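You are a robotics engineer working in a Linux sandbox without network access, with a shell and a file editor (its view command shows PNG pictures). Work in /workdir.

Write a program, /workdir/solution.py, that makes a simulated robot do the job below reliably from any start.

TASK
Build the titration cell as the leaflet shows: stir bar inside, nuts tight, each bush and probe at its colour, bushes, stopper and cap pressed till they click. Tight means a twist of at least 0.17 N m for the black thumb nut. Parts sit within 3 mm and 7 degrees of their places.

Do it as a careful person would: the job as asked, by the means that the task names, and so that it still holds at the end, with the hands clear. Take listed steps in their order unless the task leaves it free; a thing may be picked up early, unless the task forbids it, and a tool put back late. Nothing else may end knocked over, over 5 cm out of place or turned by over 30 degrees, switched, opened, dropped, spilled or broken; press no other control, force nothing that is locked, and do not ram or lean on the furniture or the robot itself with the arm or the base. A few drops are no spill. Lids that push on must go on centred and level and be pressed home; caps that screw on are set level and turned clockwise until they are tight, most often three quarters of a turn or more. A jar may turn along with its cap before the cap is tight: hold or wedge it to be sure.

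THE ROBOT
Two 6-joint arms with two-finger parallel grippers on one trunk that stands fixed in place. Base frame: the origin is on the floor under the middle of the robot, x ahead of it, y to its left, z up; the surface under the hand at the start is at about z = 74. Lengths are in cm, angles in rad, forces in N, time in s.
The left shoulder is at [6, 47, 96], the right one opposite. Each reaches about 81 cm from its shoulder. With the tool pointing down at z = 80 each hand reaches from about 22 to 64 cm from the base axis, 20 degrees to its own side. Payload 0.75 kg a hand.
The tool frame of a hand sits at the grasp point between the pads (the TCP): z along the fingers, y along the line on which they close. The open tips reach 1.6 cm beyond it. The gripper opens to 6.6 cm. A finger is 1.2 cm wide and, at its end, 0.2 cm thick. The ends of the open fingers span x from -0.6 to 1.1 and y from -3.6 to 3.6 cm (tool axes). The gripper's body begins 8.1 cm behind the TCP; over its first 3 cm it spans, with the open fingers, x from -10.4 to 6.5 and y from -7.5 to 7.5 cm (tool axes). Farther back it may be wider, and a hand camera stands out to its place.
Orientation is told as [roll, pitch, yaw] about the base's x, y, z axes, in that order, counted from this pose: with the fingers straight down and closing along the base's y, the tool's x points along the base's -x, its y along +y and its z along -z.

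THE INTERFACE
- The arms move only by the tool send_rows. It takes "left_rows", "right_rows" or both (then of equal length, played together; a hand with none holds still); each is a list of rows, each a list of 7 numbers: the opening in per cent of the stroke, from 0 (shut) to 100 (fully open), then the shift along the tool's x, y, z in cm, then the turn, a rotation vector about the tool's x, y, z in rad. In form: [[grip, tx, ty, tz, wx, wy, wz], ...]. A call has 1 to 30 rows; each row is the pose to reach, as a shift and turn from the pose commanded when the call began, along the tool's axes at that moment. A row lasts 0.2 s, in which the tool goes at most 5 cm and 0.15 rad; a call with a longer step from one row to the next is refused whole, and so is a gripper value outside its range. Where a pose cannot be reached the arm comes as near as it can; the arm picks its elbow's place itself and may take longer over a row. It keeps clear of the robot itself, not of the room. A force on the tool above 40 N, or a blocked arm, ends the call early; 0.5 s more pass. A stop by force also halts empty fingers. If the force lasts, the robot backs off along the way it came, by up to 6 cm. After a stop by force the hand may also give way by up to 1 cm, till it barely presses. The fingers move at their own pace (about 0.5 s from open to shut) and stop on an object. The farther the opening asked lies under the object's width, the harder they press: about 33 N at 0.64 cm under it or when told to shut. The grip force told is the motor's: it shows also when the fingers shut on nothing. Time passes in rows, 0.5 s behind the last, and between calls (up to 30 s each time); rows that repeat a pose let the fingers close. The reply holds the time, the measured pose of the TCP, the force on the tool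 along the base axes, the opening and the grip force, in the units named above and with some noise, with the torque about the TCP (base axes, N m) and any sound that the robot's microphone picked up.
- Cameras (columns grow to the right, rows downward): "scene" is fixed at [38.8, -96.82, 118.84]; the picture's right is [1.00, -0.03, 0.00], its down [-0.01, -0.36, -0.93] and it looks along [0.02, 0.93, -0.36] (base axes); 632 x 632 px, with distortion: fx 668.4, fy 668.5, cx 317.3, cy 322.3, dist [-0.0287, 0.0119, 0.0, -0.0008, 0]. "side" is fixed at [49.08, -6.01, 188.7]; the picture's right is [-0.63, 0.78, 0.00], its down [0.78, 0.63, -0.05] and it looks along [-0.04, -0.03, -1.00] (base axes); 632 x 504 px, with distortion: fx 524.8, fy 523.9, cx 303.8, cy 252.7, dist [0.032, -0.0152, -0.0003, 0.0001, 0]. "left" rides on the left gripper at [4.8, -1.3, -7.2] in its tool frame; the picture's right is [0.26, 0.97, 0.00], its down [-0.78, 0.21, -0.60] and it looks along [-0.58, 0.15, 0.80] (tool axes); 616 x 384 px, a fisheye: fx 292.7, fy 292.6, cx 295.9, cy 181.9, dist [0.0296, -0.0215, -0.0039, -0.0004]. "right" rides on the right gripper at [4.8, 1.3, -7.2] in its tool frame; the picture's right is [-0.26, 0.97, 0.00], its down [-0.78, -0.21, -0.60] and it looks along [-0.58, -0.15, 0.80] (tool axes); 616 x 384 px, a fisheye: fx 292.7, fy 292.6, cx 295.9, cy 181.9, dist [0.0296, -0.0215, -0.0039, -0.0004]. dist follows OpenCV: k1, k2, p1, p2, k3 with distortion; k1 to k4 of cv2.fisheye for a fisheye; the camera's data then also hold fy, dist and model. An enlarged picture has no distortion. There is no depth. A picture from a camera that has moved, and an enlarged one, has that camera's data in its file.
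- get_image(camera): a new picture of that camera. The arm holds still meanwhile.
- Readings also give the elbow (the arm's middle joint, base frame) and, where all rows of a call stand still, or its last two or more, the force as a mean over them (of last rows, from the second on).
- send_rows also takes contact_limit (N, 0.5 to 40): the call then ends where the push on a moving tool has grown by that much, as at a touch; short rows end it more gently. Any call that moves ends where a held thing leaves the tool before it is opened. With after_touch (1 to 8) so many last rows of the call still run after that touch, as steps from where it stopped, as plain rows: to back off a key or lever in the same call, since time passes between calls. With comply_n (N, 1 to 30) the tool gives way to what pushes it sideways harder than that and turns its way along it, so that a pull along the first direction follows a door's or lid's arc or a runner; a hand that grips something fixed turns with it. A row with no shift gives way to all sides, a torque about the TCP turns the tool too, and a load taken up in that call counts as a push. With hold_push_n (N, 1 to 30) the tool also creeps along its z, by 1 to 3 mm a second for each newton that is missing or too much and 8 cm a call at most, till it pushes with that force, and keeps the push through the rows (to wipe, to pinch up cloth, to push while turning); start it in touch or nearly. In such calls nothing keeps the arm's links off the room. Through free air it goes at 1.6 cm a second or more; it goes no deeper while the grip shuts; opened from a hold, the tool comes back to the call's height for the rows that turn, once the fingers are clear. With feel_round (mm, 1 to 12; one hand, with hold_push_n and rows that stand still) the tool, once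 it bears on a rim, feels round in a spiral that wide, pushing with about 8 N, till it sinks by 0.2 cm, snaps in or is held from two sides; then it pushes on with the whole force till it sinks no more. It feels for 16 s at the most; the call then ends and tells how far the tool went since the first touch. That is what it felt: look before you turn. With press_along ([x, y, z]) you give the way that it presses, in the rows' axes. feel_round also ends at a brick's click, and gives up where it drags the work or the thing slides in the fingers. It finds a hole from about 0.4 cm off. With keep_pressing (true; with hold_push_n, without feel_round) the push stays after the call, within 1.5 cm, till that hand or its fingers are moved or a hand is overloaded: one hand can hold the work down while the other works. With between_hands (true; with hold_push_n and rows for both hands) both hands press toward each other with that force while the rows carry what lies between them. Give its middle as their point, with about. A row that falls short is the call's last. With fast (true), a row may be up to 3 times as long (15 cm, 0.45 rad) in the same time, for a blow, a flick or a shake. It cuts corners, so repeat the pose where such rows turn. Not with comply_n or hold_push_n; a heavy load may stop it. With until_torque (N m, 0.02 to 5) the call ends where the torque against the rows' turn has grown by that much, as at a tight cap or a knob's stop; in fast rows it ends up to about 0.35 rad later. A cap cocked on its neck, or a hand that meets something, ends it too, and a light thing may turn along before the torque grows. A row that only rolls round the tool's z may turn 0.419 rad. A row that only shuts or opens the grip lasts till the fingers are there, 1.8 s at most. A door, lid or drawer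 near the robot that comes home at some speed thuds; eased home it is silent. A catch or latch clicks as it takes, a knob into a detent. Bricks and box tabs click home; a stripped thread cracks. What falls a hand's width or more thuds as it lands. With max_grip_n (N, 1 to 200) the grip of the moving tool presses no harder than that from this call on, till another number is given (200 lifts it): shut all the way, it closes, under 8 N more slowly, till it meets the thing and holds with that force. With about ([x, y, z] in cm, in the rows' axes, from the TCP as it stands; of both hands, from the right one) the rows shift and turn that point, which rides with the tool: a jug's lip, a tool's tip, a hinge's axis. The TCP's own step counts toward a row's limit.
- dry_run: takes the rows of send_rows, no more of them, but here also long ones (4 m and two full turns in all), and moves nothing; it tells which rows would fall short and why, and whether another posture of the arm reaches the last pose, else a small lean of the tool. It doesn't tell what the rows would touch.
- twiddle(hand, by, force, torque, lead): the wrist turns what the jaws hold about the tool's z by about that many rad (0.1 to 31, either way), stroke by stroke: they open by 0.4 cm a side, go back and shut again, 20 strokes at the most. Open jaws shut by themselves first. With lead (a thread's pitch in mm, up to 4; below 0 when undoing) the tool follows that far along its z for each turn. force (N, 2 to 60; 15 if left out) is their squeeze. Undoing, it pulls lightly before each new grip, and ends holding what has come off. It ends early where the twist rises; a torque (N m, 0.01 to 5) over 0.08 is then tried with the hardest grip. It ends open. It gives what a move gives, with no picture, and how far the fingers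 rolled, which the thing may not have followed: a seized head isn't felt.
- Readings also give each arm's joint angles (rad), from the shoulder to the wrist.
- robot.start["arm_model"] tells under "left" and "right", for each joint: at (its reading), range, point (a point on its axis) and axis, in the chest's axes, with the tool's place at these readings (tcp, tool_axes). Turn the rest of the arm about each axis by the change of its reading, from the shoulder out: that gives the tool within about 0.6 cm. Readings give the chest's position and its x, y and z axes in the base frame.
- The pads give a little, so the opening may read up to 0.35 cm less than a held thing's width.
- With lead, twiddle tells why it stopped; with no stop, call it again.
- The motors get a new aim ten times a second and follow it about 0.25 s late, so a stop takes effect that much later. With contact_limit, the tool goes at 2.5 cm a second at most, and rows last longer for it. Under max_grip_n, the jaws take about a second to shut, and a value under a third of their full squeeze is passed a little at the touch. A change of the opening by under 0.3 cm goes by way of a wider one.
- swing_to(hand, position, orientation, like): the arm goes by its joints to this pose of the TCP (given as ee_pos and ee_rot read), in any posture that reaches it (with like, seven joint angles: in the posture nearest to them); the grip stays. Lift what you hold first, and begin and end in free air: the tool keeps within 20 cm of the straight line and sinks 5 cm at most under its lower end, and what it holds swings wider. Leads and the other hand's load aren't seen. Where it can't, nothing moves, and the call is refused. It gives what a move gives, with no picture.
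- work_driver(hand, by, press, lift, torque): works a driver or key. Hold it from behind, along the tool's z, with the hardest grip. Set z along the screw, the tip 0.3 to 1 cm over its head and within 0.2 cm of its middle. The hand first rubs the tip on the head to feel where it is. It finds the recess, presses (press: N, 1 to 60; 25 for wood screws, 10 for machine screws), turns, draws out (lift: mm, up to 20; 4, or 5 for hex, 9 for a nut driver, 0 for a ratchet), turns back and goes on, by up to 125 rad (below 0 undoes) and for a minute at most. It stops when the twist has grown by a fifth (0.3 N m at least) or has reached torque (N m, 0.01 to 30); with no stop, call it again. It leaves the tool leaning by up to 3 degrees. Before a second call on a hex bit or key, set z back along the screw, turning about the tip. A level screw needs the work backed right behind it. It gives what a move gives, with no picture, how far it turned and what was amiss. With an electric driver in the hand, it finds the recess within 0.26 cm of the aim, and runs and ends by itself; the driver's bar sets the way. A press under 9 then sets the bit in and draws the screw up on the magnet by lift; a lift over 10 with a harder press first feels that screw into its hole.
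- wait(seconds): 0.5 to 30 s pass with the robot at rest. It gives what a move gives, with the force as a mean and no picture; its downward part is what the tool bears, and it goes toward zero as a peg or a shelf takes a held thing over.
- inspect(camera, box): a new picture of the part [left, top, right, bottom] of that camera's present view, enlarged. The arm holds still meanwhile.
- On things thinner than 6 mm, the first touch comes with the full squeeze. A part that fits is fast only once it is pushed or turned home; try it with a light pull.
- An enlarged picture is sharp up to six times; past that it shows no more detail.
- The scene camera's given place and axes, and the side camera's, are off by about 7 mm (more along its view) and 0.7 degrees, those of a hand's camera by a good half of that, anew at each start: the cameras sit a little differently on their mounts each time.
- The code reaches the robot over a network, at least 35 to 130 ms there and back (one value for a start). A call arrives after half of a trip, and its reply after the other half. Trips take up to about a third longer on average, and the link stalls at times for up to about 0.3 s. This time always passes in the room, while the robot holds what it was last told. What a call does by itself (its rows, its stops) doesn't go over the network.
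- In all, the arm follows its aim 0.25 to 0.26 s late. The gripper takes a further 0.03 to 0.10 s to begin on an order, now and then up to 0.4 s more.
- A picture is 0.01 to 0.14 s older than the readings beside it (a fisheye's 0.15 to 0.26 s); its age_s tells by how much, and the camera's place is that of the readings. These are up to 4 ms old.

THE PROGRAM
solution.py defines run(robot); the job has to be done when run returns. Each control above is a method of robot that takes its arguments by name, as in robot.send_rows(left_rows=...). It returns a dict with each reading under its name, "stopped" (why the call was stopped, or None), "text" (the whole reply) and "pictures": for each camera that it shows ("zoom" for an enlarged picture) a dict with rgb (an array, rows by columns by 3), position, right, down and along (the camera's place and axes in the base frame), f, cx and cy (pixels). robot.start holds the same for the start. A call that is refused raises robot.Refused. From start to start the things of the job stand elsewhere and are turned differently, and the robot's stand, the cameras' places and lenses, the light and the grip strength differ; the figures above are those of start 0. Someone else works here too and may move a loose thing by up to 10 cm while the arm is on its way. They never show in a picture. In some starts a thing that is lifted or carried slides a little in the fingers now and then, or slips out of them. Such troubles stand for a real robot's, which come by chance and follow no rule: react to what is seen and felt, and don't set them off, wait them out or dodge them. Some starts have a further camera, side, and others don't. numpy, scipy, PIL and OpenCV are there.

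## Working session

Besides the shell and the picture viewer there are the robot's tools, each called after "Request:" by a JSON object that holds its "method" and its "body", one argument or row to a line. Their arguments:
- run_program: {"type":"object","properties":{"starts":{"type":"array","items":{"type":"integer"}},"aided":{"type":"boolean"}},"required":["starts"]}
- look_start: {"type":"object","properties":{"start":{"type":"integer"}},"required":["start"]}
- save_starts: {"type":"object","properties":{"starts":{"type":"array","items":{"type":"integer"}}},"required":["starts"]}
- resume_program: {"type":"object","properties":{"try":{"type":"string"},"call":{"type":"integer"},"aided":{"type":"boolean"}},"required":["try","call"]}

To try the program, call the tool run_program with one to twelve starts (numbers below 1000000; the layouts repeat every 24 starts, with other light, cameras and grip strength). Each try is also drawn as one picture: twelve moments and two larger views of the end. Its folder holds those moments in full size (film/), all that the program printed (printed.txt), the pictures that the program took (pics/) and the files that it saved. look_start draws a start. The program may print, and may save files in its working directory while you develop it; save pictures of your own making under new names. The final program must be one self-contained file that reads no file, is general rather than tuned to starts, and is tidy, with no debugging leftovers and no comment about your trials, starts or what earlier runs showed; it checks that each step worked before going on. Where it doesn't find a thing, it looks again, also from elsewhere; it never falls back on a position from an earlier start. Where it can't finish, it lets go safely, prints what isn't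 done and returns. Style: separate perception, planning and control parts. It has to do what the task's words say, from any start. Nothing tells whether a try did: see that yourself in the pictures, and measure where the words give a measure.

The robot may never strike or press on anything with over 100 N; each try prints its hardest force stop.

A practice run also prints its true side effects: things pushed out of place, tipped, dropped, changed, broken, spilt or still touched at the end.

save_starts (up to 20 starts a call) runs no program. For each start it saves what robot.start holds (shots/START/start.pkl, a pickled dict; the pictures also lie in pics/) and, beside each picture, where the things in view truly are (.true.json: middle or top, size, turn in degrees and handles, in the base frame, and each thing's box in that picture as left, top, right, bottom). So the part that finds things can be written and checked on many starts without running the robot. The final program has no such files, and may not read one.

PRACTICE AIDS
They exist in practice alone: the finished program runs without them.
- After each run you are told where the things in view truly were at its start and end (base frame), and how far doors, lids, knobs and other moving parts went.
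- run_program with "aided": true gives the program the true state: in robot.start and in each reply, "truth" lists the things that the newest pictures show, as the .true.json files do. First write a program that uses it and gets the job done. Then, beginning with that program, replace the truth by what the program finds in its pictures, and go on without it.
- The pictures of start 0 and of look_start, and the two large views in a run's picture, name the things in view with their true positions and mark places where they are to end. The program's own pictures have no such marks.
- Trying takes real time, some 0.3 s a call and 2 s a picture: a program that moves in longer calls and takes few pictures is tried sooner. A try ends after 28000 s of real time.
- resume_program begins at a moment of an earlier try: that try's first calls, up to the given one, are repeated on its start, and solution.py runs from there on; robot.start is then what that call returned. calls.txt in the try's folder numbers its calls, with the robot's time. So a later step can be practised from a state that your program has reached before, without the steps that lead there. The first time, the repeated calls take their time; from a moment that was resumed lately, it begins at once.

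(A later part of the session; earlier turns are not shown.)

```bash
cd /workdir; cat src/e_perception.py
```

```text
# ======================================================================================
# Perception: calibrating the arms, finding the things and gauging what is held
# ======================================================================================

SEEN, SURE = 0.6, 0.8   # shares of a thing's edges that must show for it to count as found
MAP_PITCH = 0.4


class World:
    """The things on the table; a pose of None means that a thing has not been found."""

    def __init__(self):
        self.cell = Body("cell", CELL)
        self.steps = parts_list(self.cell)
        self.parts = [part for step in self.steps for part in step]
        self.fixtures = []
        self.ground = None      # a solid over that part of the table which is known to be there

    @property
    def bodies(self):
        return [body for body in (self.cell, *self.parts, *self.fixtures) if body.pose is not None]


class Calibration:
    """Learns how the joints and hand cameras truly sit, from pictures of the fingers and cell."""

    OFFSET_SPREAD = np.array([0.015, 0.015, 0.015, 0.04, 0.04, 0.04])
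    JOINT_NOISE = np.array([0.002, 0.002, 0.003, 0.006, 0.006, 0.006])
    MOUNT_SPREAD = spread(0.45, 0.006)
    CELL_FREEDOM = [0, 1, 5]

    def __init__(self, arms, cell):
        self.arms, self.cell = arms, cell
        self.samples = {}
        self.mounts = {arm: (arm.mount, np.diag(self.MOUNT_SPREAD) ** 2) for arm in arms}

    def fit_mount(self, arm, views):
        """Fits the open fingers to the median of the pictures, in which the background fades."""
        view = views[0].at(arm.told_mount)
        view.rgb = np.percentile([v.rgb for v in views], 60, axis=0).astype(np.uint8)
        view.blurs, view.rig, view.others = {}, [], []
        fingers = Body("fingers", finger_shape(STROKE), Pose())
        camera = Unknown(view, self.MOUNT_SPREAD)
        shifts = grid(*[span(1.2, 0.12)] * 3, [0], [0], [0])
        view.pose = view.pose.nudged(-best_move([view], [fingers], [], shifts, ORIGIN, 0.12)[0])
        fit([view], [fingers], [], [camera], 0.2)
        if support([view], fingers, []) > SEEN:
            arm.mount = view.pose
            self.mounts[arm] = view.pose, 4 * camera.covariance

    def add(self, view, angle):
        """Locates a camera, which may be turned by an angle, by the cell in its picture."""
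        located = view.at(view.arm.camera_at(view.reading))
        if len(Edges(located, self.cell, [])) < 120:
            return
        aim_camera(located, [self.cell], [], angle)
        camera = Unknown(located, spread(2.0, 0.06))
        for reach in (1.0, 0.4):
            fit([located], [self.cell], [], [camera], reach)
        if support([located], self.cell, [], 100) > SEEN:
            self.samples[view] = self.cell.pose.inverse() @ located.pose, 4 * camera.covariance
            self.solve()

    def solve(self):
        count = 12 * len(self.arms) + len(self.CELL_FREEDOM)
        for _ in range(4):
            blocks = [self.sample_rows(view, count) for view in self.samples]
            blocks += [self.prior_rows(arm, count) for arm in self.arms]
            blocks.append((0.1 * np.eye(count)[-3:], np.zeros(3)))
            step = np.linalg.lstsq(*(np.concatenate(column) for column in zip(*blocks)), rcond=None)[0]
            for arm, change in zip(self.arms, step[:-3].reshape(-1, 12)):
                arm.offsets, arm.mount = arm.offsets + change[:6], arm.mount.nudged(change[6:])
            self.cell.pose = self.cell.pose.nudged(np.eye(6)[:, self.CELL_FREEDOM] @ step[-3:])

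    def sample_rows(self, view, count):
        arm, (relative, covariance) = view.arm, self.samples[view]
        q = view.reading + arm.offsets
        expected, measured = arm.camera_at(view.reading), self.cell.pose @ relative
        jacobian = arm.linkage.jacobian(q, expected.p)
        rows, first = np.zeros((6, count)), 12 * self.arms.index(arm)
        rows[:, first:first + 12] = np.c_[jacobian, np.kron(np.eye(2), arm.linkage.tool(q).R)]
        rows[:, -3:] = -lever(measured.p - self.cell.pose.p)[:, self.CELL_FREEDOM]
        root = whitener(covariance + (jacobian * self.JOINT_NOISE ** 2) @ jacobian.T)
        miss = root @ expected.twist_to(measured)
        root = root / np.sqrt(1 + miss @ miss / 25)
        return root @ rows, root @ expected.twist_to(measured)

    def prior_rows(self, arm, count):
        mount, covariance = self.mounts[arm]
        root = np.diag(np.r_[1 / self.OFFSET_SPREAD, np.zeros(6)])
        root[6:, 6:] = whitener(covariance)
        rows = np.eye(count)[12 * self.arms.index(arm):][:12]
        return root @ rows, root @ np.r_[-arm.offsets, arm.mount.twist_to(mount)]

    def learn(self, arm, views):
        self.fit_mount(arm, views)
        for view in views * 2:
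            if view not in self.samples:
                self.add(view, 0.04 if self.count(arm) > 1 else 0.13)

    def count(self, arm):
        return sum(view.arm is arm for view in self.samples)


def whitener(covariance):
    return np.linalg.inv(np.linalg.cholesky(covariance))


class ColourMap:
    """A level sheet over the table: at each point, the share of the views that see a colour."""

    def __init__(self, views, covers, middle, half, height):
        self.axes = [middle[k] + span(half[k], MAP_PITCH) for k in (0, 1)]
        size = [len(axis) for axis in self.axes]
        points = at_height(grid(*self.axes), TABLE + height)
        seen, votes = np.zeros(len(points)), {}
        for view in views:
            weight = np.minimum(view.scale(points), 12.0) ** 2 * view.shows(points, covers)
            columns, rows = view.project(points[weight > 0]).round().astype(int).T
            seen += weight
            for colour, mask in view.masks.items():
                votes.setdefault(colour, np.zeros(len(points)))[weight > 0] += \
                    weight[weight > 0] * mask[rows, columns]
        self.shares = {colour: (vote / (seen + 15.0)).reshape(size) for colour, vote in votes.items()}

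    def patches(self, colour, footprint, yaws, most):
        """Where, and how turned, patches of a colour with this outline lie: (merit, place, yaw)."""
        half = int(np.abs(footprint).max() * 1.42 / MAP_PITCH) + 4
        cells = grid(*[np.arange(-half, half + 1) * MAP_PITCH] * 2)
        planes = ConvexHull(footprint).equations
        merits = []
        for yaw in yaws:
            outside = (cells @ rot_z(yaw)[:2, :2] @ planes[:, :2].T + planes[:, 2]).max(1)
            inner, ring = outside < 0.05, np.abs(outside - 1.0) < 0.6
            kernel = (inner / inner.sum() - ring / ring.sum()).reshape(2 * half + 1, -1)
            merits.append(cv2.filter2D(self.shares[colour], -1, kernel))
        merit, turn = np.max(merits, 0), np.argmax(merits, 0)
        peaks = np.argwhere((merit >= cv2.dilate(merit, np.ones((9, 9)))) & (merit > 0.08))
        found = [(merit[i, j], np.array([self.axes[0][i], self.axes[1][j], TABLE]), yaws[turn[i, j]])
                 for i, j in peaks]
        return sorted(found, key=lambda patch: -patch[0])[:most]


class Sight:
    """Takes pictures and keeps the world up to date with them."""

    def __init__(self, robot, arms, world):
        self.robot, self.arms, self.world = robot, arms, world
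        self.calibration = Calibration(arms, world.cell)
        self.lenses = {arm: View(robot.start["pictures"][arm.side]) for arm in arms}

    def take(self, arm):
        return self.hand_view(arm, self.robot.get_image(camera=arm.side)["pictures"][arm.side])

    def zoom(self, arm, point, radius):
        """An enlarged picture of what lies within a radius of a point; None if out of sight."""
        lens = self.lenses[arm].at(arm.camera)
        half = np.clip(radius * lens.scale(point), 32, lens.size[1] / 2 - 1)
        if not lens.contains(lens.project(point)):
            return None
        middle = np.clip(lens.project(point), half, lens.size - 1 - half)
        box = [int(round(edge)) for edge in (*(middle - half), *(middle + half))]
        return self.hand_view(arm, self.robot.inspect(camera=arm.side, box=box)["pictures"]["zoom"])

    def hand_view(self, arm, picture):
        view = View(picture)
        view.arm, view.reading, view.pose = arm, arm.reading, arm.camera
        view.rig = [arm.bodies()[0].at(arm.mount.inverse())]
        view.others = [body for other in self.arms if other is not arm for body in other.bodies()]
        return view

    def find_cell(self, view, tilt):
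        """The support and pose of what looks most like the cell; the camera may be off by tilt."""
        def guess(seen, pose, half):
            shifts = grid(span(half, 0.5), span(half, 0.5), [0], [0], [0], span(0.3, 0.15))
            twist, score = best_move([seen], [cell.at(pose)], [], shifts, pose.p, 0.5)
            return score, pose.nudged(twist)

        def refine(pose, farther):
            line = cell.at(pose).middle - view.pose.p
            shift = unit(line * [1, 1, 0]) * farther
            seen = view.at(view.pose.turned(rot_between(line, line + shift), view.pose.p))
            body = cell.at(guess(seen, pose.shifted(shift), 1.5)[1])
            unknowns = [Unknown(body, spread((9.0, 9.0, 1e-3), (1e-4, 1e-4, 0.2))),
                        Unknown(seen, spread(0.7, tilt), prior=view.pose)]
            for reach in (1.0, 0.4):
                fit([seen], [body], [], unknowns, reach)
            return support([seen], body, [], 150), body.pose

        cell = self.world.cell
        guesses = [guess(view, Pose([x, y, TABLE]), 4.0)
                   for x, y in grid(np.arange(34, 75, 8), np.arange(-28, 29, 8))]
        guesses.sort(key=lambda scored: -scored[0])
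        return max((refine(pose, farther) for _, pose in guesses[:5] for farther in (-5, 0, 5)),
                   key=lambda scored: scored[0])

    def place_views(self, views):
        """Puts the cameras of earlier views where the calibration now has them."""
        for view in views:
            view.pose = view.arm.camera_at(view.reading)

    def match(self, body, guesses, views, turn, covers):
        """Fits a body on the table from the best of some poses; gives its support and pose."""
        middle = body.at(guesses[0])
        top = middle.middle * [1, 1, 0] + UP * (middle.top - 0.5)
        covers = [cover for cover in covers if cover.name != body.name]
        views = sorted(views, key=lambda view: -view.scale(top))
        views = list(itertools.islice((v for v in views if v.shows(top[None], covers)[0]), 4))
        if not views:
            return 0.0, guesses[0]
        twists = grid(span(1.2, 0.2), span(1.2, 0.2), [0], [0], [0], {-turn, 0.0, turn})
        trials = []
        for guess in guesses:
            twist, score = best_move(views, [body.at(guess)], covers, twists, top, 0.2)
            trials.append((score, guess.turned(rot_exp(twist[3:]), top).shifted(twist[:3])))
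        body = body.at(max(trials, key=lambda trial: trial[0])[1])
        views = [view.at(view.pose) for view in views]
        unknowns = [Unknown(body, spread((1.0, 1.0, 1e-3), (1e-4, 1e-4, 2 * turn + 1e-4)))]
        fit(views, [body], covers, unknowns + [Unknown(v, spread(0.1, 1e-4)) for v in views], 0.3)
        return support(views, body, covers, 30), body.pose

    def candidates(self, part, rest, sheet):
        """What may be a part in one of its ways to rest: (merit, poses, slack in yaw, covers)."""
        kind = part.kind
        resting = kind.rests[rest].shifted(-kind.rests[rest](kind.mark) * [1, 1, 0])
        height = {"racked": RACK_TOP + 1.2, "upright": 1.0}.get(rest, 0.6)
        corners = resting(kind.shape.hull.corners)[:, :2]
        if kind is LID:
            yaws, headings, slack = np.arange(36) * np.pi / 18, [0.0, np.pi], 0.08
        elif kind is BAR:
            yaws, headings, slack = np.arange(12) * np.pi / 12, [0.0], 0.2
        else:
            corners, yaws = circle(kind.width / 2, 12), [0.0]
            headings, slack = [0.0], 0.35 * (kind.sides > 0)
            if rest == "lying":
                headings, slack = np.arange(8) * np.pi / 4, 0.26
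        return [(merit, [Pose(at, rot_z(yaw + heading)) @ resting for heading in headings], slack,
                 [Body("socket", SOCKET, Pose(at))] if rest == "racked" else [])
                for merit, at, yaw in sheet(height).patches(kind.colour, corners, yaws, 5)]

    def search(self, parts, views, middle, half, upset=False):
        """Looks for parts within half of a middle; upset ones may rest in any way."""
        world = self.world
        sheet = lru_cache(lambda height: ColourMap(views, world.bodies, middle, half, height))
        for part in parts:
            found = []
            for rest in list(part.kind.rests)[:None if upset else 1]:
                for merit, guesses, slack, covers in self.candidates(part, rest, sheet):
                    mark = guesses[0](part.kind.mark)[None]
                    free = all(body.gaps(mark, 1.0)[0] > 0.0 for body in world.bodies)
                    if free and all(share < SURE or merit > 0.7 * best for share, best, _ in found):
                        share, pose = self.match(part, guesses, views, slack, world.bodies + covers)
                        found += [(share, merit, pose)] * (share > SEEN)
            if found:
                part.pose = max(found, key=lambda f: f[0] + 0.3 * f[1])[2]

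    def survey(self, views):
        """Finds the parts not yet found, and what else stands among them."""
        world = self.world
        middle, half = world.cell.pose.p + [-2.0, -4.0, 0.0], (25.0, 42.0)
        missing = [part for part in world.parts if part.pose is None]
        probes = [part for part in world.parts if "racked" in part.kind.rests]
        self.search([part for part in missing if part in probes], views, middle, half)
        racked = [probe.pose.p[:2] for probe in probes if probe.pose is not None]
        world.fixtures = [rack_around(racked)] if racked else []
        missing.sort(key=lambda part: -part.kind.shape.hull.radius)
        self.search([part for part in missing if part not in probes], views, middle, half)
        block = Body("block", BLOCK)
        sheet = ColourMap(views, world.bodies, middle, half, 2.2)
        for _, at, yaw in sheet.patches("white", rectangle(2.0, 2.0), np.arange(6) * np.pi / 12, 3):
            share, block.pose = self.match(block, [Pose(at, rot_z(yaw))], views, 0.12, world.bodies)
            if share > SEEN:
                world.fixtures.append(block)
                break
        corners = np.vstack([body.pose(body.shape.hull.corners) for body in world.bodies])
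        world.ground = slab(outline(corners[:, :2]), 0.0, 2 * TABLE)


def rack_around(places):
    middle, size, degrees = cv2.minAreaRect(np.array(places, np.float32))
    shape = Shape(solids=[slab(rectangle(size[0] / 2 + 2.0, size[1] / 2 + 2.0), 0.0, RACK_TOP)])
    return Body("rack", shape, Pose([*middle, TABLE], rot_z(np.radians(degrees))))
```

```bash
cd /workdir; cat src/f_planning.py src/g_control.py src/h_job.py
```

```text
# ======================================================================================
# Planning: where to look from, how to hold a part and which way to carry it
# ======================================================================================

TRAVEL_GAP = 2.5
HOVER = 3.5                 # how far over a part on the table the hand waits
PICK_PLAY, RELEASE_PLAY = 1.8, 0.8      # how much wider than a part the fingers open
LEG_COST = 4.0
PAD = np.array([FINGERTIP[0], 0.0, 0.75])
SPINS = rot_z(np.arange(24) * np.pi / 12)


def clearance(moving, fixed, most):
    """The least gap between two lists of bodies, or of the first above the table."""
    gaps = [body.bottom - TABLE for body in moving]
    return min(most, *gaps, *(a.gap_to(b, most) for a in moving for b in fixed))


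def excess(value, limit):
    return np.maximum(value - limit, 0.0)


@lru_cache(maxsize=None)
def grasps(kind):
    """Tool poses in a part's frame; spinning them about its axis gives all the ways to hold it."""
    def tool(lean, heading, at, floor):
        R = leaning(lean, heading)
        lowest = (at_height(FINGER_TIP, FINGERTIP[2]) @ R[2]).min()
        return Pose([*(at - R @ PAD)[:2], floor - lowest], R)

    leans, (low, high) = np.radians([0, 10, 20, 28, 35, 42, 48, 54, 62, 70]), kind.band
    floors = [] if kind is BAR else np.arange(low, max(high - 1.2, low + 0.1), 0.7)
    found = [tool(lean, 0.0, ORIGIN, floor) for lean in leans for floor in floors]
    if "lying" in kind.rests:
        rest = kind.rests["lying"]
        found += [rest.inverse() @ tool(lean, heading, rest(kind.mark), 0.15)
                  for lean in leans[:7] for heading in (0.0, np.pi)]
    if "overturned" in kind.rests:
        floor = kind.length - high + 0.3
        found += [kind.rests["overturned"].inverse() @ tool(lean, 0.0, ORIGIN, floor)
                  for lean in leans[2:8]]
    return found


def strain(q):
    """How ill postures suit fine work: near a limit, stretched, or with the wrist in line."""
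    bend = q[..., 2] - ELBOW_STRAIGHT
    cost = ((excess(0.75, bend) / 0.35) ** 2 + 3.0 * excess(0.35, np.abs(q[..., 4]))
            + 0.2 * q[..., 3] ** 2 + 0.1 * q[..., 5] ** 2)
    feasible = (bend > 0.3) & ((q > JOINT_LOW + 0.12) & (q < JOINT_HIGH - 0.12)).all(-1)
    return np.where(feasible, cost, np.inf)


class Place:
    """A pose of a part, with the cost of each way to hold it there: by arm, grasp and spin.

    The part comes or goes straight up by rise. Costs grow as ways are checked for room.
    """

    def __init__(self, planner, part, pose, rise, play, extra=0.0):
        self.planner, self.part, self.pose, self.rise, self.play = planner, part, pose, rise, play
        ways = grasps(part.kind)
        self.R = pose.R @ SPINS @ np.array([way.R for way in ways])[:, None]
        self.p = pose(np.einsum("sij,gj->gsi", SPINS, [way.p for way in ways]))
        self.cost = np.full((len(planner.arms), *self.p.shape[:2]), np.inf)
        self.checked = set()
        level = (np.abs(self.R[..., 2, 1]) < 0.1) & (self.R[..., 2, 2] < -0.25)
        p, R = self.p[level], self.R[level]
        hand = planner.hand_cost(p, R) + extra
        for cost, arm in zip(self.cost, planner.arms):
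            low = arm.linkage.solve(p, R)
            cost[level] = hand + (strain(low) + strain(arm.linkage.solve(p + UP * rise, R, low))) / 2

    def tool(self, way):
        return Pose(self.p[way[1:]], self.R[way[1:]])

    def check(self, way):
        """Adds what the things nearby cost a way; True if that had been done before."""
        if way in self.checked:
            return True
        self.checked.add(way)
        arm, part = self.planner.arms[way[0]], self.part
        fixed = self.planner.obstacles(arm, part, idle=True)
        for height in (0.0, 0.35, self.rise / 2, self.rise):
            tool = self.tool(way).raised(height)
            fingers, *rest = arm.linkage.bodies(arm.linkage.solve(tool.p, tool.R),
                                                part.kind.width + self.play, arm.side)
            near, far = clearance([fingers], fixed, 0.5), clearance(rest, [*fixed, part.at(self.pose)], 2.5)
            if near < 0.05 or far < 0.6:
                self.cost[way] = np.inf
                return False
            if height == 0.35:
                self.cost[way] += 4.0 * (0.5 - near) + 0.6 * (2.5 - far) - 0.2
        return False


class Leg:
    """The cheapest way to carry a part from one place to another in one hold."""

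    def __init__(self, start, end):
        self.start, self.end = start, end
        sides = start.part.kind.sides or len(SPINS)
        a, b = (place.cost.reshape(*place.cost.shape[:2], sides, -1) for place in (start, end))
        total = a.min(2) + b.min(2)
        arm, grasp, turn = map(int, np.unravel_index(total.argmin(), total.shape))
        self.ways = [(arm, grasp, int(side[arm, grasp, :, turn].argmin()) * total.shape[2] + turn)
                     for side in (a, b)]
        self.cost, self.arm = total[arm, grasp, turn] + LEG_COST, start.planner.arms[arm]

    def check(self):
        return self.start.check(self.ways[0]) and self.end.check(self.ways[1])

    @property
    def pick(self):
        return self.start.tool(self.ways[0])

    @property
    def drop(self):
        return self.end.tool(self.ways[1])


def cheapest(routes):
    """The legs of the cheapest of some routes, each a list of places; empty if none is open."""
    heap = [(0.0, k) for k in range(len(routes))]
    while heap:
        known, k = heapq.heappop(heap)
        legs = [Leg(a, b) for a, b in zip(routes[k], routes[k][1:])]
        cost = sum(leg.cost for leg in legs)
        if cost < np.inf:
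            if cost <= known + 1e-9 and all(leg.check() for leg in legs):
                return legs
            heapq.heappush(heap, (cost, k))
    return []


class Planner:
    """Chooses postures and ways for the arms from what is known of the world."""

    def __init__(self, arms, world):
        self.arms, self.world = arms, world

    def viewing(self, arm, target, distance, slant, lean, swerve=0.0):
        """Joint angles from which the camera sees a target, slanting from straight down."""
        heading = bearing(target - arm.linkage.shoulder) + swerve
        R = leaning(lean, heading)
        eye = target - distance * leaning(slant, heading)[:, 2]
        tool = arm.linkage.within_reach(Pose(eye - R @ arm.mount.p, R))
        return arm.linkage.solve(tool.p, tool.R)

    def watching(self, arm):
        """The posture in which an idle arm looks on."""
        return self.viewing(arm, self.world.cell.pose.p + UP * 12.0, 35.0, 1.15, 0.95)

    def tour(self, arm):
        """Postures from which to see the cell from all round, and the arm's half of the table."""
        cell, side = self.world.cell.pose.p, np.sign(arm.linkage.shoulder[1])
        near = [(34, 0.8, 0.5, 0.0), (27, 0.55, 0.25, 0.55), (27, 0.95, 0.7, 0.55),
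                (24, 0.95, 0.7, 0.0), (27, 0.95, 0.7, -0.55), (27, 0.55, 0.25, -0.55)]
        far = [(6, 27), (-12, 31), (-12, 12)]
        return ([self.viewing(arm, cell + UP * 6.0, distance, slant, lean, swerve * side)
                 for distance, slant, lean, swerve in near]
                + [self.viewing(arm, cell + [x, y * side, 0], 33.0, 0.35, 0.1) for x, y in far])

    def obstacles(self, arm, load=None, idle=False):
        """What an arm must keep clear of; with idle, the other arm is taken to be looking on."""
        other = self.arms[1 - self.arms.index(arm)]
        bodies = other.linkage.bodies(self.watching(other), STROKE, other.side) if idle else other.bodies()
        return [body for body in (*self.world.bodies, *bodies, BENCH) if body is not load]

    def hand_cost(self, p, R):
        """What tool poses cost for their lean, for lying low and for nearing the leaflet."""
        corners = p[:, None] + np.einsum("nij,cj->nci", R, PALM.hull.corners)
        height = corners[..., 2] - TABLE
        limit = np.maximum(self.world.cell.pose.p[0] + 12.0, p[:, :1] + 1.0)
        behind = (corners[..., 0] - 0.3 * height - limit).max(1)
        cost = (1.5 * (np.arccos(-R[:, 2, 2]) - 0.5) ** 2 + 0.3 * excess(3.0, height.min(1))
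                + excess(behind, 0.0))
        return np.where((height.min(1) > 0.6) & (behind < 3.0), cost, np.inf)

    def goals(self, part):
        """The places that count as a part's own: for the bar, any low over the vessel's floor."""
        if part.kind is not BAR:
            return [Place(self, part, part.home, part.kind.entry + 1.2, RELEASE_PLAY)]
        goals = []
        for yaw, slope, fall in grid(np.arange(12) * np.pi / 6, (0.0, 0.5), (0.3, 1.1, 1.9, 2.7)):
            pose = Pose(part.home.p, rot_z(yaw) @ rot_y(np.pi / 2 + slope)) @ Pose(-BAR.mark)
            pose = pose.raised(part.home.p[2] + fall - part.at(pose).bottom)
            for ahead in (-1.2, 1.2):
                goals.append(Place(self, part, pose.shifted(rot_z(yaw)[:, 0] * ahead),
                                   POST_TOP - VESSEL_FLOOR, RELEASE_PLAY, 0.8 * fall + slope))
        return goals

    def relays(self, part, rests):
        """Free places on the table where a part may be set down and taken anew, by spot."""
        kind, ground = part.kind, self.world.ground
        others = np.vstack([body.pose(body.shape.skin[::4]) for body in self.world.bodies
                            if body is not part]) * [1, 1, 0] + UP * (TABLE + 0.5)
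        room, spots = (1.5 if kind is LID else 3.5), []
        for at in [part.pose.p[:2], *(ground.middle[:2] + grid(span(20, 5), span(45, 5)))]:
            near = others[np.linalg.norm(others[:, :2] - at, axis=1) < kind.shape.hull.radius * 2 + room]
            poses = [Pose([*at, TABLE], rot_z(yaw + part.pose.yaw)) @ kind.rests[rest] for rest in rests
                     for yaw in np.arange(12 if kind.sides == 1 or rest == "lying" else 1) * np.pi / 6]
            spots.append([Place(self, part, pose, HOVER, PICK_PLAY) for pose in poses
                          if ground.distance(pose(kind.shape.hull.corners)).max() < 1.0
                          and kind.shape.hull.distance(pose.inverse()(near)).min(initial=room) >= room])
        return spots

    def route(self, part, barred=()):
        """The legs by which a part gets to its own place; barred lists picks that have failed."""
        kind = part.kind
        racked = "racked" in kind.rests and part.pose.tilt < 0.5
        start = Place(self, part, part.pose, kind.entry + 0.8 if racked else HOVER, PICK_PLAY)
        for tool in barred:
            start.cost[:, (start.R * tool.R).sum((-1, -2)) > 2.85] += 2.0
        goals = self.goals(part)
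        routes = [[start, goal] for goal in goals]
        legs = cheapest(routes)
        if racked or legs and legs[0].cost < 2 * LEG_COST + 2.0:
            return legs
        goals = sorted(goals, key=lambda goal: goal.cost.min())[:12]
        upright = kind.stands and part.pose.tilt < 2.0
        spots = self.relays(part, ["upright" if upright else "lying"])
        legs = cheapest(routes + [[start, relay, goal] for spot in spots for relay in spot for goal in goals])
        if legs:
            return legs
        spots = self.relays(part, [rest for rest in kind.rests if rest in ("upright", "lying")])
        return cheapest([[start, first, second, goals[0]] for spot in spots
                         for first, second in itertools.permutations(spot, 2)])

    def swings(self, arm, goal, load=None, hold=None):
        """Pairs of postures over the arm's own and over a goal, with a clear swing between."""
        def moving(q):
            bodies = arm.linkage.bodies(q, max(arm.width, arm.opening), arm.side)
            return bodies + ([load.at(bodies[0].pose @ hold)] if load else [])

        def lifted(q, level):
            height = max(0.0, TABLE + level - min(body.bottom for body in moving(q)))
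            tool = arm.linkage.within_reach(arm.linkage.tool(q).raised(height))
            return arm.linkage.solve(tool.p, tool.R, q) if height else q

        fixed = self.obstacles(arm, load)
        for level in (4.0, 7.0, 10.0, 13.0, 15.5, 18.0, 20.5, 24.0, 30.0):
            a, b = lifted(arm.q, level), lifted(goal, level)
            way = np.linspace(a, b, int(np.abs(b - a) @ [25, 25, 15, 5, 5, 3]) + 3)
            if level == 30.0 or all(clearance(moving(q), fixed, TRAVEL_GAP) >= TRAVEL_GAP for q in way):
                yield a, b
# ======================================================================================
# Control: moving an arm with soft, sticking joints
# ======================================================================================

# How far a joint's aim leads its angle while that falls and while it rises: a fixed part
# in rad, and a part for each N m of the arm's weight on the joint.
LEAD_FALLING = np.array([[-0.7, -2.8, -8.2, -4.8, -6.4, -5.0], [0, -4.6, -2.5, -19, 0, 0]]) * 1e-3
LEAD_RISING = np.array([[0.7, -2.0, 12.6, 4.8, 6.7, 5.0], [0, -0.5, -3.4, -19, -14, 0]]) * 1e-3
STIFFNESS = np.array([43.0, 250.0, 230.0, 20.0, 50.0, 10.0])     # N m per rad
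LEAST_STEP = 4e-4


class Arm:
    """One arm. reading and aim are the robot's joint angles, q the true ones."""

    def __init__(self, robot, side):
        start = robot.start
        self.robot, self.side = robot, side
        self.signs = np.array([-1, 1, 1, -1, 1, -1]) if side == "left" else np.ones(6)
        self.linkage = Linkage(np.add(start["chest position"], start["arm_model"][side]["point"][1]))
        self.offsets, self.bias = np.zeros(6), Pose()
        self.note(start)
        self.aim, self.opening = self.reading, STROKE
        self.told_mount = self.linkage.tool(self.reading).inverse() @ View(start["pictures"][side]).told
        self.mount = self.told_mount

    def note(self, reply):
        def told(name):
            return np.array(reply[f"{self.side}_{name}"], float)

        tool = Pose(told("ee_pos"), Rotation.from_euler("xyz", told("ee_rot")).as_matrix() @ HAND_DOWN)
        angles = np.delete(told("joint angles"), 2) * self.signs
        self.reading = self.linkage.approach(angles, tool, ORIGIN, spread(0.01, 1e-3), 1e-3)
        self.width, self.force = float(told("gripper_width")), told("ft_force")
        self.torque, self.text = told("wrist_torque"), reply["text"]

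    @property
    def q(self):
        return self.reading + self.offsets

    @property
    def tool(self):
        return self.bias @ self.linkage.tool(self.q)

    @property
    def camera(self):
        return self.tool @ self.mount

    def camera_at(self, reading):
        return self.linkage.tool(reading + self.offsets) @ self.mount

    def bodies(self):
        return self.linkage.bodies(self.q, self.width, self.side)

    def aim_for(self, q, step):
        """The aim that brings each joint to q by a step, or leaves it at rest."""
        load = np.array([np.ones(6), self.linkage.weight_torques(q)])
        falling, rising = (LEAD_FALLING * load).sum(0), (LEAD_RISING * load).sum(0)
        share = (1 + np.sign(step) * (np.abs(step) > LEAST_STEP)) / 2
        return q - self.offsets + falling + share * (rising - falling)

    def send(self, aims, **options):
        """Plays joint aims as rows; False if the robot cut them short."""
        rows, last = [], self.aim
        for aim in aims:
            twist = self.linkage.tool(last).twist_to(self.linkage.tool(aim))
            count = int(max(np.linalg.norm(twist[:3]) / 4.0, np.linalg.norm(twist[3:]) / 0.13)) + 1
            rows += list(np.linspace(last, aim, count + 1)[1:])
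            last = aim
        for first in range(0, len(rows), 30):
            origin = self.linkage.tool(self.aim).inverse()
            steps = [origin @ self.linkage.tool(aim) for aim in rows[first:first + 30]]
            grip = 100 * self.opening / STROKE
            table = [[float(value) for value in (grip, *step.p, *rot_log(step.R))] for step in steps]
            reply = self.robot.send_rows(**{f"{self.side}_rows": table}, **options)
            self.note(reply)
            self.aim = self.reading if reply["stopped"] else rows[first:first + 30][-1]
            if reply["stopped"]:
                return False
        return True

    def track(self, path, **options):
        """Follows true joint angles and comes to rest at the last."""
        aims = [self.aim_for(q, q - before) for before, q in zip([self.q, *path], path)]
        return self.send(aims + aims[-1:], **options)

    def swing(self, q):
        """Goes to true joint angles through free air; False if the robot will not."""
        aim = self.aim_for(q, q - self.q)
        tool = self.linkage.tool(aim)
        try:
            reply = self.robot.swing_to(
                hand=self.side, position=tool.p.tolist(),
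                orientation=Rotation.from_matrix(tool.R @ HAND_DOWN).as_euler("xyz").tolist(),
                like=np.insert(aim * self.signs, 2, 0.0).tolist())
        except self.robot.Refused:
            return False
        self.note(reply)
        self.aim, self.bias = self.reading if reply["stopped"] else aim, Pose()
        return not reply["stopped"]

    def line_to(self, goal, pace):
        """Joint angles along a straight line to a tool pose, pace cm apart."""
        goal, path = self.bias.inverse() @ goal, [self.q]
        start = self.linkage.tool(self.q)
        twist = start.twist_to(goal)
        count = int(max(np.linalg.norm(twist[:3]) / pace, np.linalg.norm(twist[3:]) / 0.1)) + 1
        for share in np.arange(1, count + 1) / count:
            tool = self.linkage.within_reach(start.toward(goal, share))
            path.append(self.linkage.approach(path[-1], tool, ORIGIN, spread(0.005, 0.002), 0.1))
        return path[1:]

    def glide(self, goal, pace=2.0, **options):
        return self.track(self.line_to(goal, pace), **options)

    def open_to(self, width, **options):
        self.opening = float(np.clip(width, 0.0, STROKE))
        return self.send([self.aim] * 3, **options)
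# ======================================================================================
# The job
# ======================================================================================


class Trouble(Exception):
    """Something went wrong that the step at hand cannot mend by itself."""


class Job:
    def __init__(self, robot):
        self.robot = robot
        self.arms = [Arm(robot, "left"), Arm(robot, "right")]
        self.world = World()
        self.sight = Sight(robot, self.arms, self.world)
        self.planner = Planner(self.arms, self.world)

    def travel(self, arm, goal, load=None, hold=None):
        """Takes an arm, over all that stands in its way, to a posture in free air."""
        for rise, over in self.planner.swings(arm, goal, load, hold):
            if np.abs(rise - arm.q).max() > 0.01:
                arm.glide(arm.bias @ arm.linkage.tool(rise))
            if arm.swing(over):
                arm.glide(arm.linkage.tool(goal))
                return
        raise Trouble(f"the {arm.side} arm finds no way")

    def explore(self):
        sight = self.sight
        share, self.world.cell.pose = sight.find_cell(View(self.robot.start["pictures"]["scene"]), 0.012)
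        print("cell", share, self.world.cell.pose.p)
        views = []
        self.travel(self.arms[1], self.planner.watching(self.arms[1]))
        for arm in self.arms:
            own = []
            for posture in self.planner.tour(arm):
                self.travel(arm, posture)
                own.append(sight.take(arm))
            self.travel(arm, self.planner.watching(arm))
            sight.calibration.learn(arm, own)
            views += own
        sight.place_views(views)
        self.views = views
        sight.survey(views)
```

```bash
cd /workdir; cat hook.py mk.py dev.py t10.py t15.py x/explore.py x/closeups.py tab.py; ls runs v | head -100
```

```text
# ---- development hook ----
import pickle as _pk, io as _io, time as _time, traceback as _tb, base64 as _b64, zlib as _zl, os as _os
np.set_printoptions(precision=2,suppress=True,linewidth=200)
class Proxy:
    def __init__(s,robot,n=0):
        s.robot,s.n,s.start,s.Refused,s.log,s.truth,s.job=robot,n,robot.start,robot.Refused,[],{},None
        s.keep(robot.start)
    def keep(s,r):
        t=r.get('truth') or []
        if isinstance(t,dict): t=t.get('things',t)
        if t: s.last_truth=t
    def __getattr__(s,name):
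        f=getattr(s.robot,name)
        def call(**kw):
            t0=_time.time()
            try: r=f(**kw)
            except s.Refused as e:
                print('REFUSED',name,str(e)[:200]);s.log.append(dict(n=s.n,name=name,refused=str(e)));raise
            s.n+=1;s.keep(r)
            fr=_tb.extract_stack()[-6:-1]
            s.log.append(dict(n=s.n,name=name,kw=kw,r={k:v for k,v in r.items() if k!='pictures'},dt=_time.time()-t0,where=[x.name for x in fr],
                 before={a.side:(a.aim,a.reading,a.offsets,a.bias.p,a.bias.R) for a in s.job.arms} if s.job else None))
            if r.get('stopped'): print('  STOP',s.n,name,str(r['stopped'])[:150])
            extra=[l for l in r['text'].split('\n') if l and not l.startswith(('left_','right_','time','chest')) and name not in('get_image','inspect')]
            if extra and any(w in ' '.join(extra).lower() for w in ('sound','click','thud','crack','hear','short','left the')): print('  TEXT',s.n,' | '.join(extra)[:260])
            return r
        return call
def _named():
    d={}
    for k,v in globals().items():
        if isinstance(v,(type,Kind,Shape)) and getattr(v,'__module__',None) in (Pose.__module__,): d[k]=v
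        if k in('BUSHES','PROBES'): d.update({f'{k}.{c}':x for c,x in v.items()})
    d.update({k+'.shape':v.shape for k,v in list(d.items()) if isinstance(v,Kind)})
    d['BENCH']=BENCH
    d.update({f'F.{w/10}':finger_shape(round(w/10,1)) for w in range(0,68)})
    return d
def dumps(obj):
    ids={id(v):k for k,v in _named().items()}
    class P(_pk.Pickler):
        def persistent_id(s,o):
            if isinstance(o,Proxy): return 'ROBOT'
            return ids.get(id(o))
    b=_io.BytesIO();P(b,4).dump(obj);return b.getvalue()
def loads(b,robot=None):
    d=_named();d['ROBOT']=robot
    class U(_pk.Unpickler):
        def persistent_load(s,k): return d[k]
    return U(_io.BytesIO(b)).load()
def _view_state(v):
    d={k:x for k,x in v.__dict__.items() if k not in('masks','blurs')};d['blurs']={}
    if not KEEP_RGB[0]: d['rgb']=None
    return d
KEEP_RGB=[True];View.__getstate__=_view_state
def save(name,obj,rgb=True):
    KEEP_RGB[0]=rgb;open(name,'wb').write(_zl.compress(dumps(obj),1));KEEP_RGB[0]=True
def load(name,robot=None): return loads(_zl.decompress(open(name,'rb').read()),robot)
def snap(job,tag=''):
    save(f'state_{job.robot.n:04d}.bin',job,rgb=False);print(f'[{job.robot.n}] t={_time.time()-T0:.0f} cpu={_time.process_time():.0f}',tag)
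T0=_time.time()
def run(robot):
    if RESUME:
        px=Proxy(robot,RESUME[1]);job=load(globals().get('STATE') or f'/workdir/runs/{RESUME[0]}/state_{RESUME[1]:04d}.bin',px)
    else:
        px=Proxy(robot);job=Job(px)
    px.job=job
    for o in (job,job.sight,*job.arms): o.robot=px
    try: main(job)
    except Exception: print(_tb.format_exc()[-1500:])
    finally: _pk.dump(px.log,open('log.pkl','wb'))
import sys,glob
src='\n\n'.join(open(f).read() for f in sorted(glob.glob('/workdir/src/*.py')))
if len(sys.argv)>1:
    src+='\n\n'+open('/workdir/hook.py').read()+'\n'+open(sys.argv[1]).read()+'\nRESUME=%r\n'%((sys.argv[2],int(sys.argv[3])) if len(sys.argv)>2 else None,)
compile(src,'solution.py','exec');open('/workdir/solution.py','w').write(src)
import glob,json,pickle,sys,os
from PIL import Image
ns={}
_src=''.join(open(f).read()+'\n\n' for f in sorted(glob.glob('/workdir/src/*.py')))
open(f'/workdir/_all{os.getpid()}.tmp','w').write(_src+open('/workdir/hook.py').read());os.replace(f'/workdir/_all{os.getpid()}.tmp','/workdir/_all.py')
from _all import *
import _all
np.set_printoptions(precision=2,suppress=True,linewidth=220)
def pic(f):
    p=json.load(open(f.replace('.png','.json')));p['rgb']=np.array(Image.open(f).convert('RGB'));return p
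def lv(f): return View(pic(f))
def draw(view,bodies,covers=(),k=2,slack=0.02,flip=False):
    im=cv2.resize(view.rgb.astype(np.uint8),None,fx=k,fy=k,interpolation=cv2.INTER_CUBIC)
    for b in bodies:
        e=Edges(view,b,covers)
        if not len(e): continue
        for p,w in zip(e.pixels,e.hits()):
            c=(0,255,0) if w else (255,0,255)
            q=(p+0.5)*k-0.5
            cv2.circle(im,(int(round(q[0]*16)),int(round(q[1]*16))),14,c,-1,cv2.LINE_AA,4)
    return im[::-1,::-1].copy() if flip else im
def sheet(ims,out,cols=2,scale=1.0,labels=None):
    W=max(i.shape[1] for i in ims);H=max(i.shape[0] for i in ims);rows=(len(ims)+cols-1)//cols
    M=np.zeros((H*rows,W*cols,3),np.uint8)
    for k,im in enumerate(ims):
        M[k//cols*H:k//cols*H+im.shape[0],k%cols*W:k%cols*W+im.shape[1]]=im
        if labels: cv2.putText(M,str(labels[k]),(k%cols*W+5,k//cols*H+int(18/scale)),0,0.55/scale,(255,255,0),max(1,int(1.5/scale)))
    if scale!=1: M=cv2.resize(M,None,fx=scale,fy=scale,interpolation=cv2.INTER_AREA)
    Image.fromarray(M).save(out)
from dev import *
import tab,time
def relearn(f):
    j=load(f);j.sight.calibration=c=Calibration(j.arms,j.world.cell)
    for p in j.world.parts: p.pose=None
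    j.world.fixtures=[]
    for a in j.arms:
        a.offsets=np.zeros(6);a.mount=a.told_mount
        own=[v for v in j.views if v.arm is a]
        for v in own: v.rig=v.rig[:1]
        c.learn(a,own)
    j.sight.place_views(j.views);return j
SH={};_m=Sight.match
def match(s,b,*a):
    r=_m(s,b,*a);SH[b.name]=max(SH.get(b.name,0),r[0]);return r
Sight.match=match
if __name__=='__main__':
  for f in sys.argv[1:]:
    t=time.time();j=relearn(f'runs/{f}/explore.bin');c=j.sight.calibration
    print(f,'cell',j.world.cell.pose.p,round(j.world.cell.pose.yaw,3),[c.count(a) for a in j.arms],round(time.time()-t,1))
    for a in j.arms:
        E=np.array([a.camera_at(v.reading).twist_to(j.world.cell.pose@c.samples[v][0]) for v in c.samples if v.arm is a]).reshape(-1,6)*[1,1,1,57,57,57]
        if 0: print('  ',(a.offsets*1e3).round(),a.told_mount.twist_to(a.mount)*[1,1,1,57,57,57],'fingerfit',c.mounts[a][0].twist_to(a.mount)[:3],'res',np.sqrt((E**2).mean(0)))
    SH.clear();t=time.time();j.sight.survey(j.views);T=tab.truth(int(f.split('start')[1]));P=np.array([x['centre'] for x in T]);out=[]
    for p in j.world.parts:
        if p.pose is None: out.append(p.name+f' MISSING {SH.get(p.name)}');continue
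        k=np.argmin(np.linalg.norm(P-p.middle,axis=1));d=p.middle-P[k]
        out.append(f"{tab.short[T[k]['name']]}({d[0]:.1f},{d[1]:.1f}|{SH[p.name]:.2f})")
    print('  ',' '.join(out),[(x.name,x.pose.p[:2].round(1).tolist()) for x in j.world.fixtures],round(time.time()-t,1))
    save(f'v/{f}.bin',j)
from dev import *
import tab,time
C={**pickle.load(open('cells0.pkl','rb')),**pickle.load(open('cells1.pkl','rb'))};C[15]=np.array([48,10,74.])
NAME={'long stir bar':'stir bar','cell lid':'lid','blue electrode':'blue probe','yellow temperature probe':'yellow probe','red dosing tip':'red probe','green gas frit':'green probe','orange drying tube':'orange probe','orange drying tube cap':'cap','purple stopper':'stopper'}
class R:
    Refused=Exception
def true_job(i):
    R.start=pickle.load(open(f'shots/{i}/start.pkl','rb'));j=Job(R);w=j.world
    w.cell.pose=Pose([round((C[i][0]-3)/5)*5+3,round(C[i][1]/5)*5,74]);P={p.name:p for p in w.parts};nuts=['left thumb nut','right thumb nut']
    for t in tab.truth(i):
        n=nuts.pop(0) if 'nut' in t['name'] else NAME.get(t['name'],t['name'].replace('port ',''));p=P[n]
        pose=Pose(R=rot_z(np.radians(t['yaw'])-(np.pi/2 if n=='lid' else 0)))@list(p.kind.rests.values())[0]
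        p.pose=pose.shifted((t['centre']-p.at(pose).middle)*[1,1,0]+UP*74)
    for p in w.parts:
        if p.pose is None: p.pose=Pose(w.cell.pose.p+[-18,-8*(1+w.parts.index(p)%3),0])@list(p.kind.rests.values())[0];print('unseen',p.name)
    w.fixtures=[rack_around([p.pose.p[:2] for p in w.parts if 'probe' in p.name]),Body('block',BLOCK,Pose(w.cell.pose.p+[-15,-17,0]))]
    w.ground=slab(outline(np.vstack([b.pose(b.shape.hull.corners) for b in w.bodies])[:,:2]),0,148)
    for a in j.arms: a.reading=j.planner.watching(a)
    return j
def show(l): return f"{l.arm.side[0].upper()}{np.degrees(np.pi-l.pick.tilt):.0f}"
if __name__=='__main__':
  for i in eval(sys.argv[1]):
    j=true_job(i);out=[];t0=time.time()
    for step in j.world.steps:
        for p in sorted(step,key=lambda p:-flat_distance(p.home.p,j.arms[1].linkage.shoulder)):
            t=time.time();legs=j.planner.route(p);n=''.join(x[0] for x in p.name.split())
            out.append(n+':'+('NONE' if not legs else '+'.join(map(show,legs))+f'={sum(l.cost-LEG_COST for l in legs):.1f}')+(f'({time.time()-t:.0f}s)' if time.time()-t>2 else ''))
            p.pose=p.home if p.kind is not BAR else Pose(p.home.p)@BAR.rests['lying']
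    print(i,j.world.cell.pose.p[:2],' '.join(out),round(time.time()-t0),flush=True)
def main(job):
    try: job.explore()
    finally: save('explore.bin',job)
    c=job.sight.calibration
    print('cell',job.world.cell.pose.p,round(job.world.cell.pose.yaw,3),[c.count(a) for a in job.arms])
    print('missing',[p.name for p in job.world.parts if p.pose is None],[f.name for f in job.world.fixtures])
    snap(job)
STATE='/workdir/v/009_start2.bin'
def main(job):
    P={p.name:p for p in job.world.parts};V=[];pl=job.planner;job.views=None;job.sight.calibration=None
    for arm,names in zip(job.arms,(['lid','left thumb nut','yellow bush'],['stir bar','stopper','cap','red probe','orange probe','yellow probe','green probe','blue probe'])):
        for n in names:
            p=P[n];t=p.middle if 'probe' not in n else p.pose(p.kind.mark)
            for slant,lean,sw in ((1.15,0.9,0),(0.35,0.1,0.0)):
                for d in (13,15,18,22,26):
                    q=pl.viewing(arm,t,d,slant,lean,sw)
                    if clearance(arm.linkage.bodies(q,6.6,arm.side),pl.obstacles(arm),2.0)>=2.0: break
                job.travel(arm,q)
                V.append((n,job.sight.zoom(arm,t,9.5 if n=='lid' else 2.6)))
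                if n=='lid':
                    for at in ([1.4,7.8,1],[1.4,-7.8,1],[3.3,0,1],[0,0,2.5]): V.append((n,job.sight.zoom(arm,p.pose(at),1.8)))
        job.travel(arm,pl.watching(arm))
    save('close.bin',(job,V))
import pickle,json,numpy as np,glob
short={'long stir bar':'bar','cell lid':'lid','blue electrode':'Pb','yellow temperature probe':'Py','red dosing tip':'Pr','green gas frit':'Pg','orange drying tube':'Po','black thumb nut':'nut','blue port bush':'Bb','yellow port bush':'By','red port bush':'Br','green port bush':'Bg','orange port bush':'Bo','orange drying tube cap':'cap','purple stopper':'stop'}
def truth(i):
    T={}
    for f in glob.glob(f'shots/{i}/pics/*.true.json'):
        for t in json.load(open(f))['things']:
            T[(t['name'],tuple(t['centre']))]=t
    return list(T.values())
if __name__=='__main__':
  for i in range(24):
    s=pickle.load(open(f'shots/{i}/start.pkl','rb'))
    am=s['arm_model']
    L=np.array(am['left']['point'][1])+s['chest position'];R=np.array(am['right']['point'][1])+s['chest position']
    T=truth(i)
    print(i,'L',L,'R',R,'n',len(T),'z',T[0]['foot_top_z'][0], s['left_ee_pos'],s['right_ee_pos'], list(s['pictures']))
    print('   ',' '.join(f"{short.get(t['name'],t['name'])}({t['centre'][0]:.0f},{t['centre'][1]:.0f}|{np.hypot(*(np.array(t['centre'])-L)[:2]):.0f},{np.hypot(*(np.array(t['centre'])-R)[:2]):.0f})" for t in sorted(T,key=lambda t:short.get(t['name'],''))))
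runs:
003_start4
004_start0
006_start0
006_start1
006_start2
006_start5
007_start0
007_start5
008_start0
009_start0
009_start1
009_start15
009_start18
009_start2
009_start22
010_start2
011_start2

v:
009_start0.bin
009_start1.bin
009_start15.bin
009_start18.bin
009_start2.bin
009_start22.bin
a.png
b.png
c0.png
c1.png
c2.png
c5.png
m_left0.png
m_left1.png
m_right0.png
m_right1.png
m_scene0.png
m_scene1.png
m_side0.png
m_side1.png
top0.png
top1.png
```

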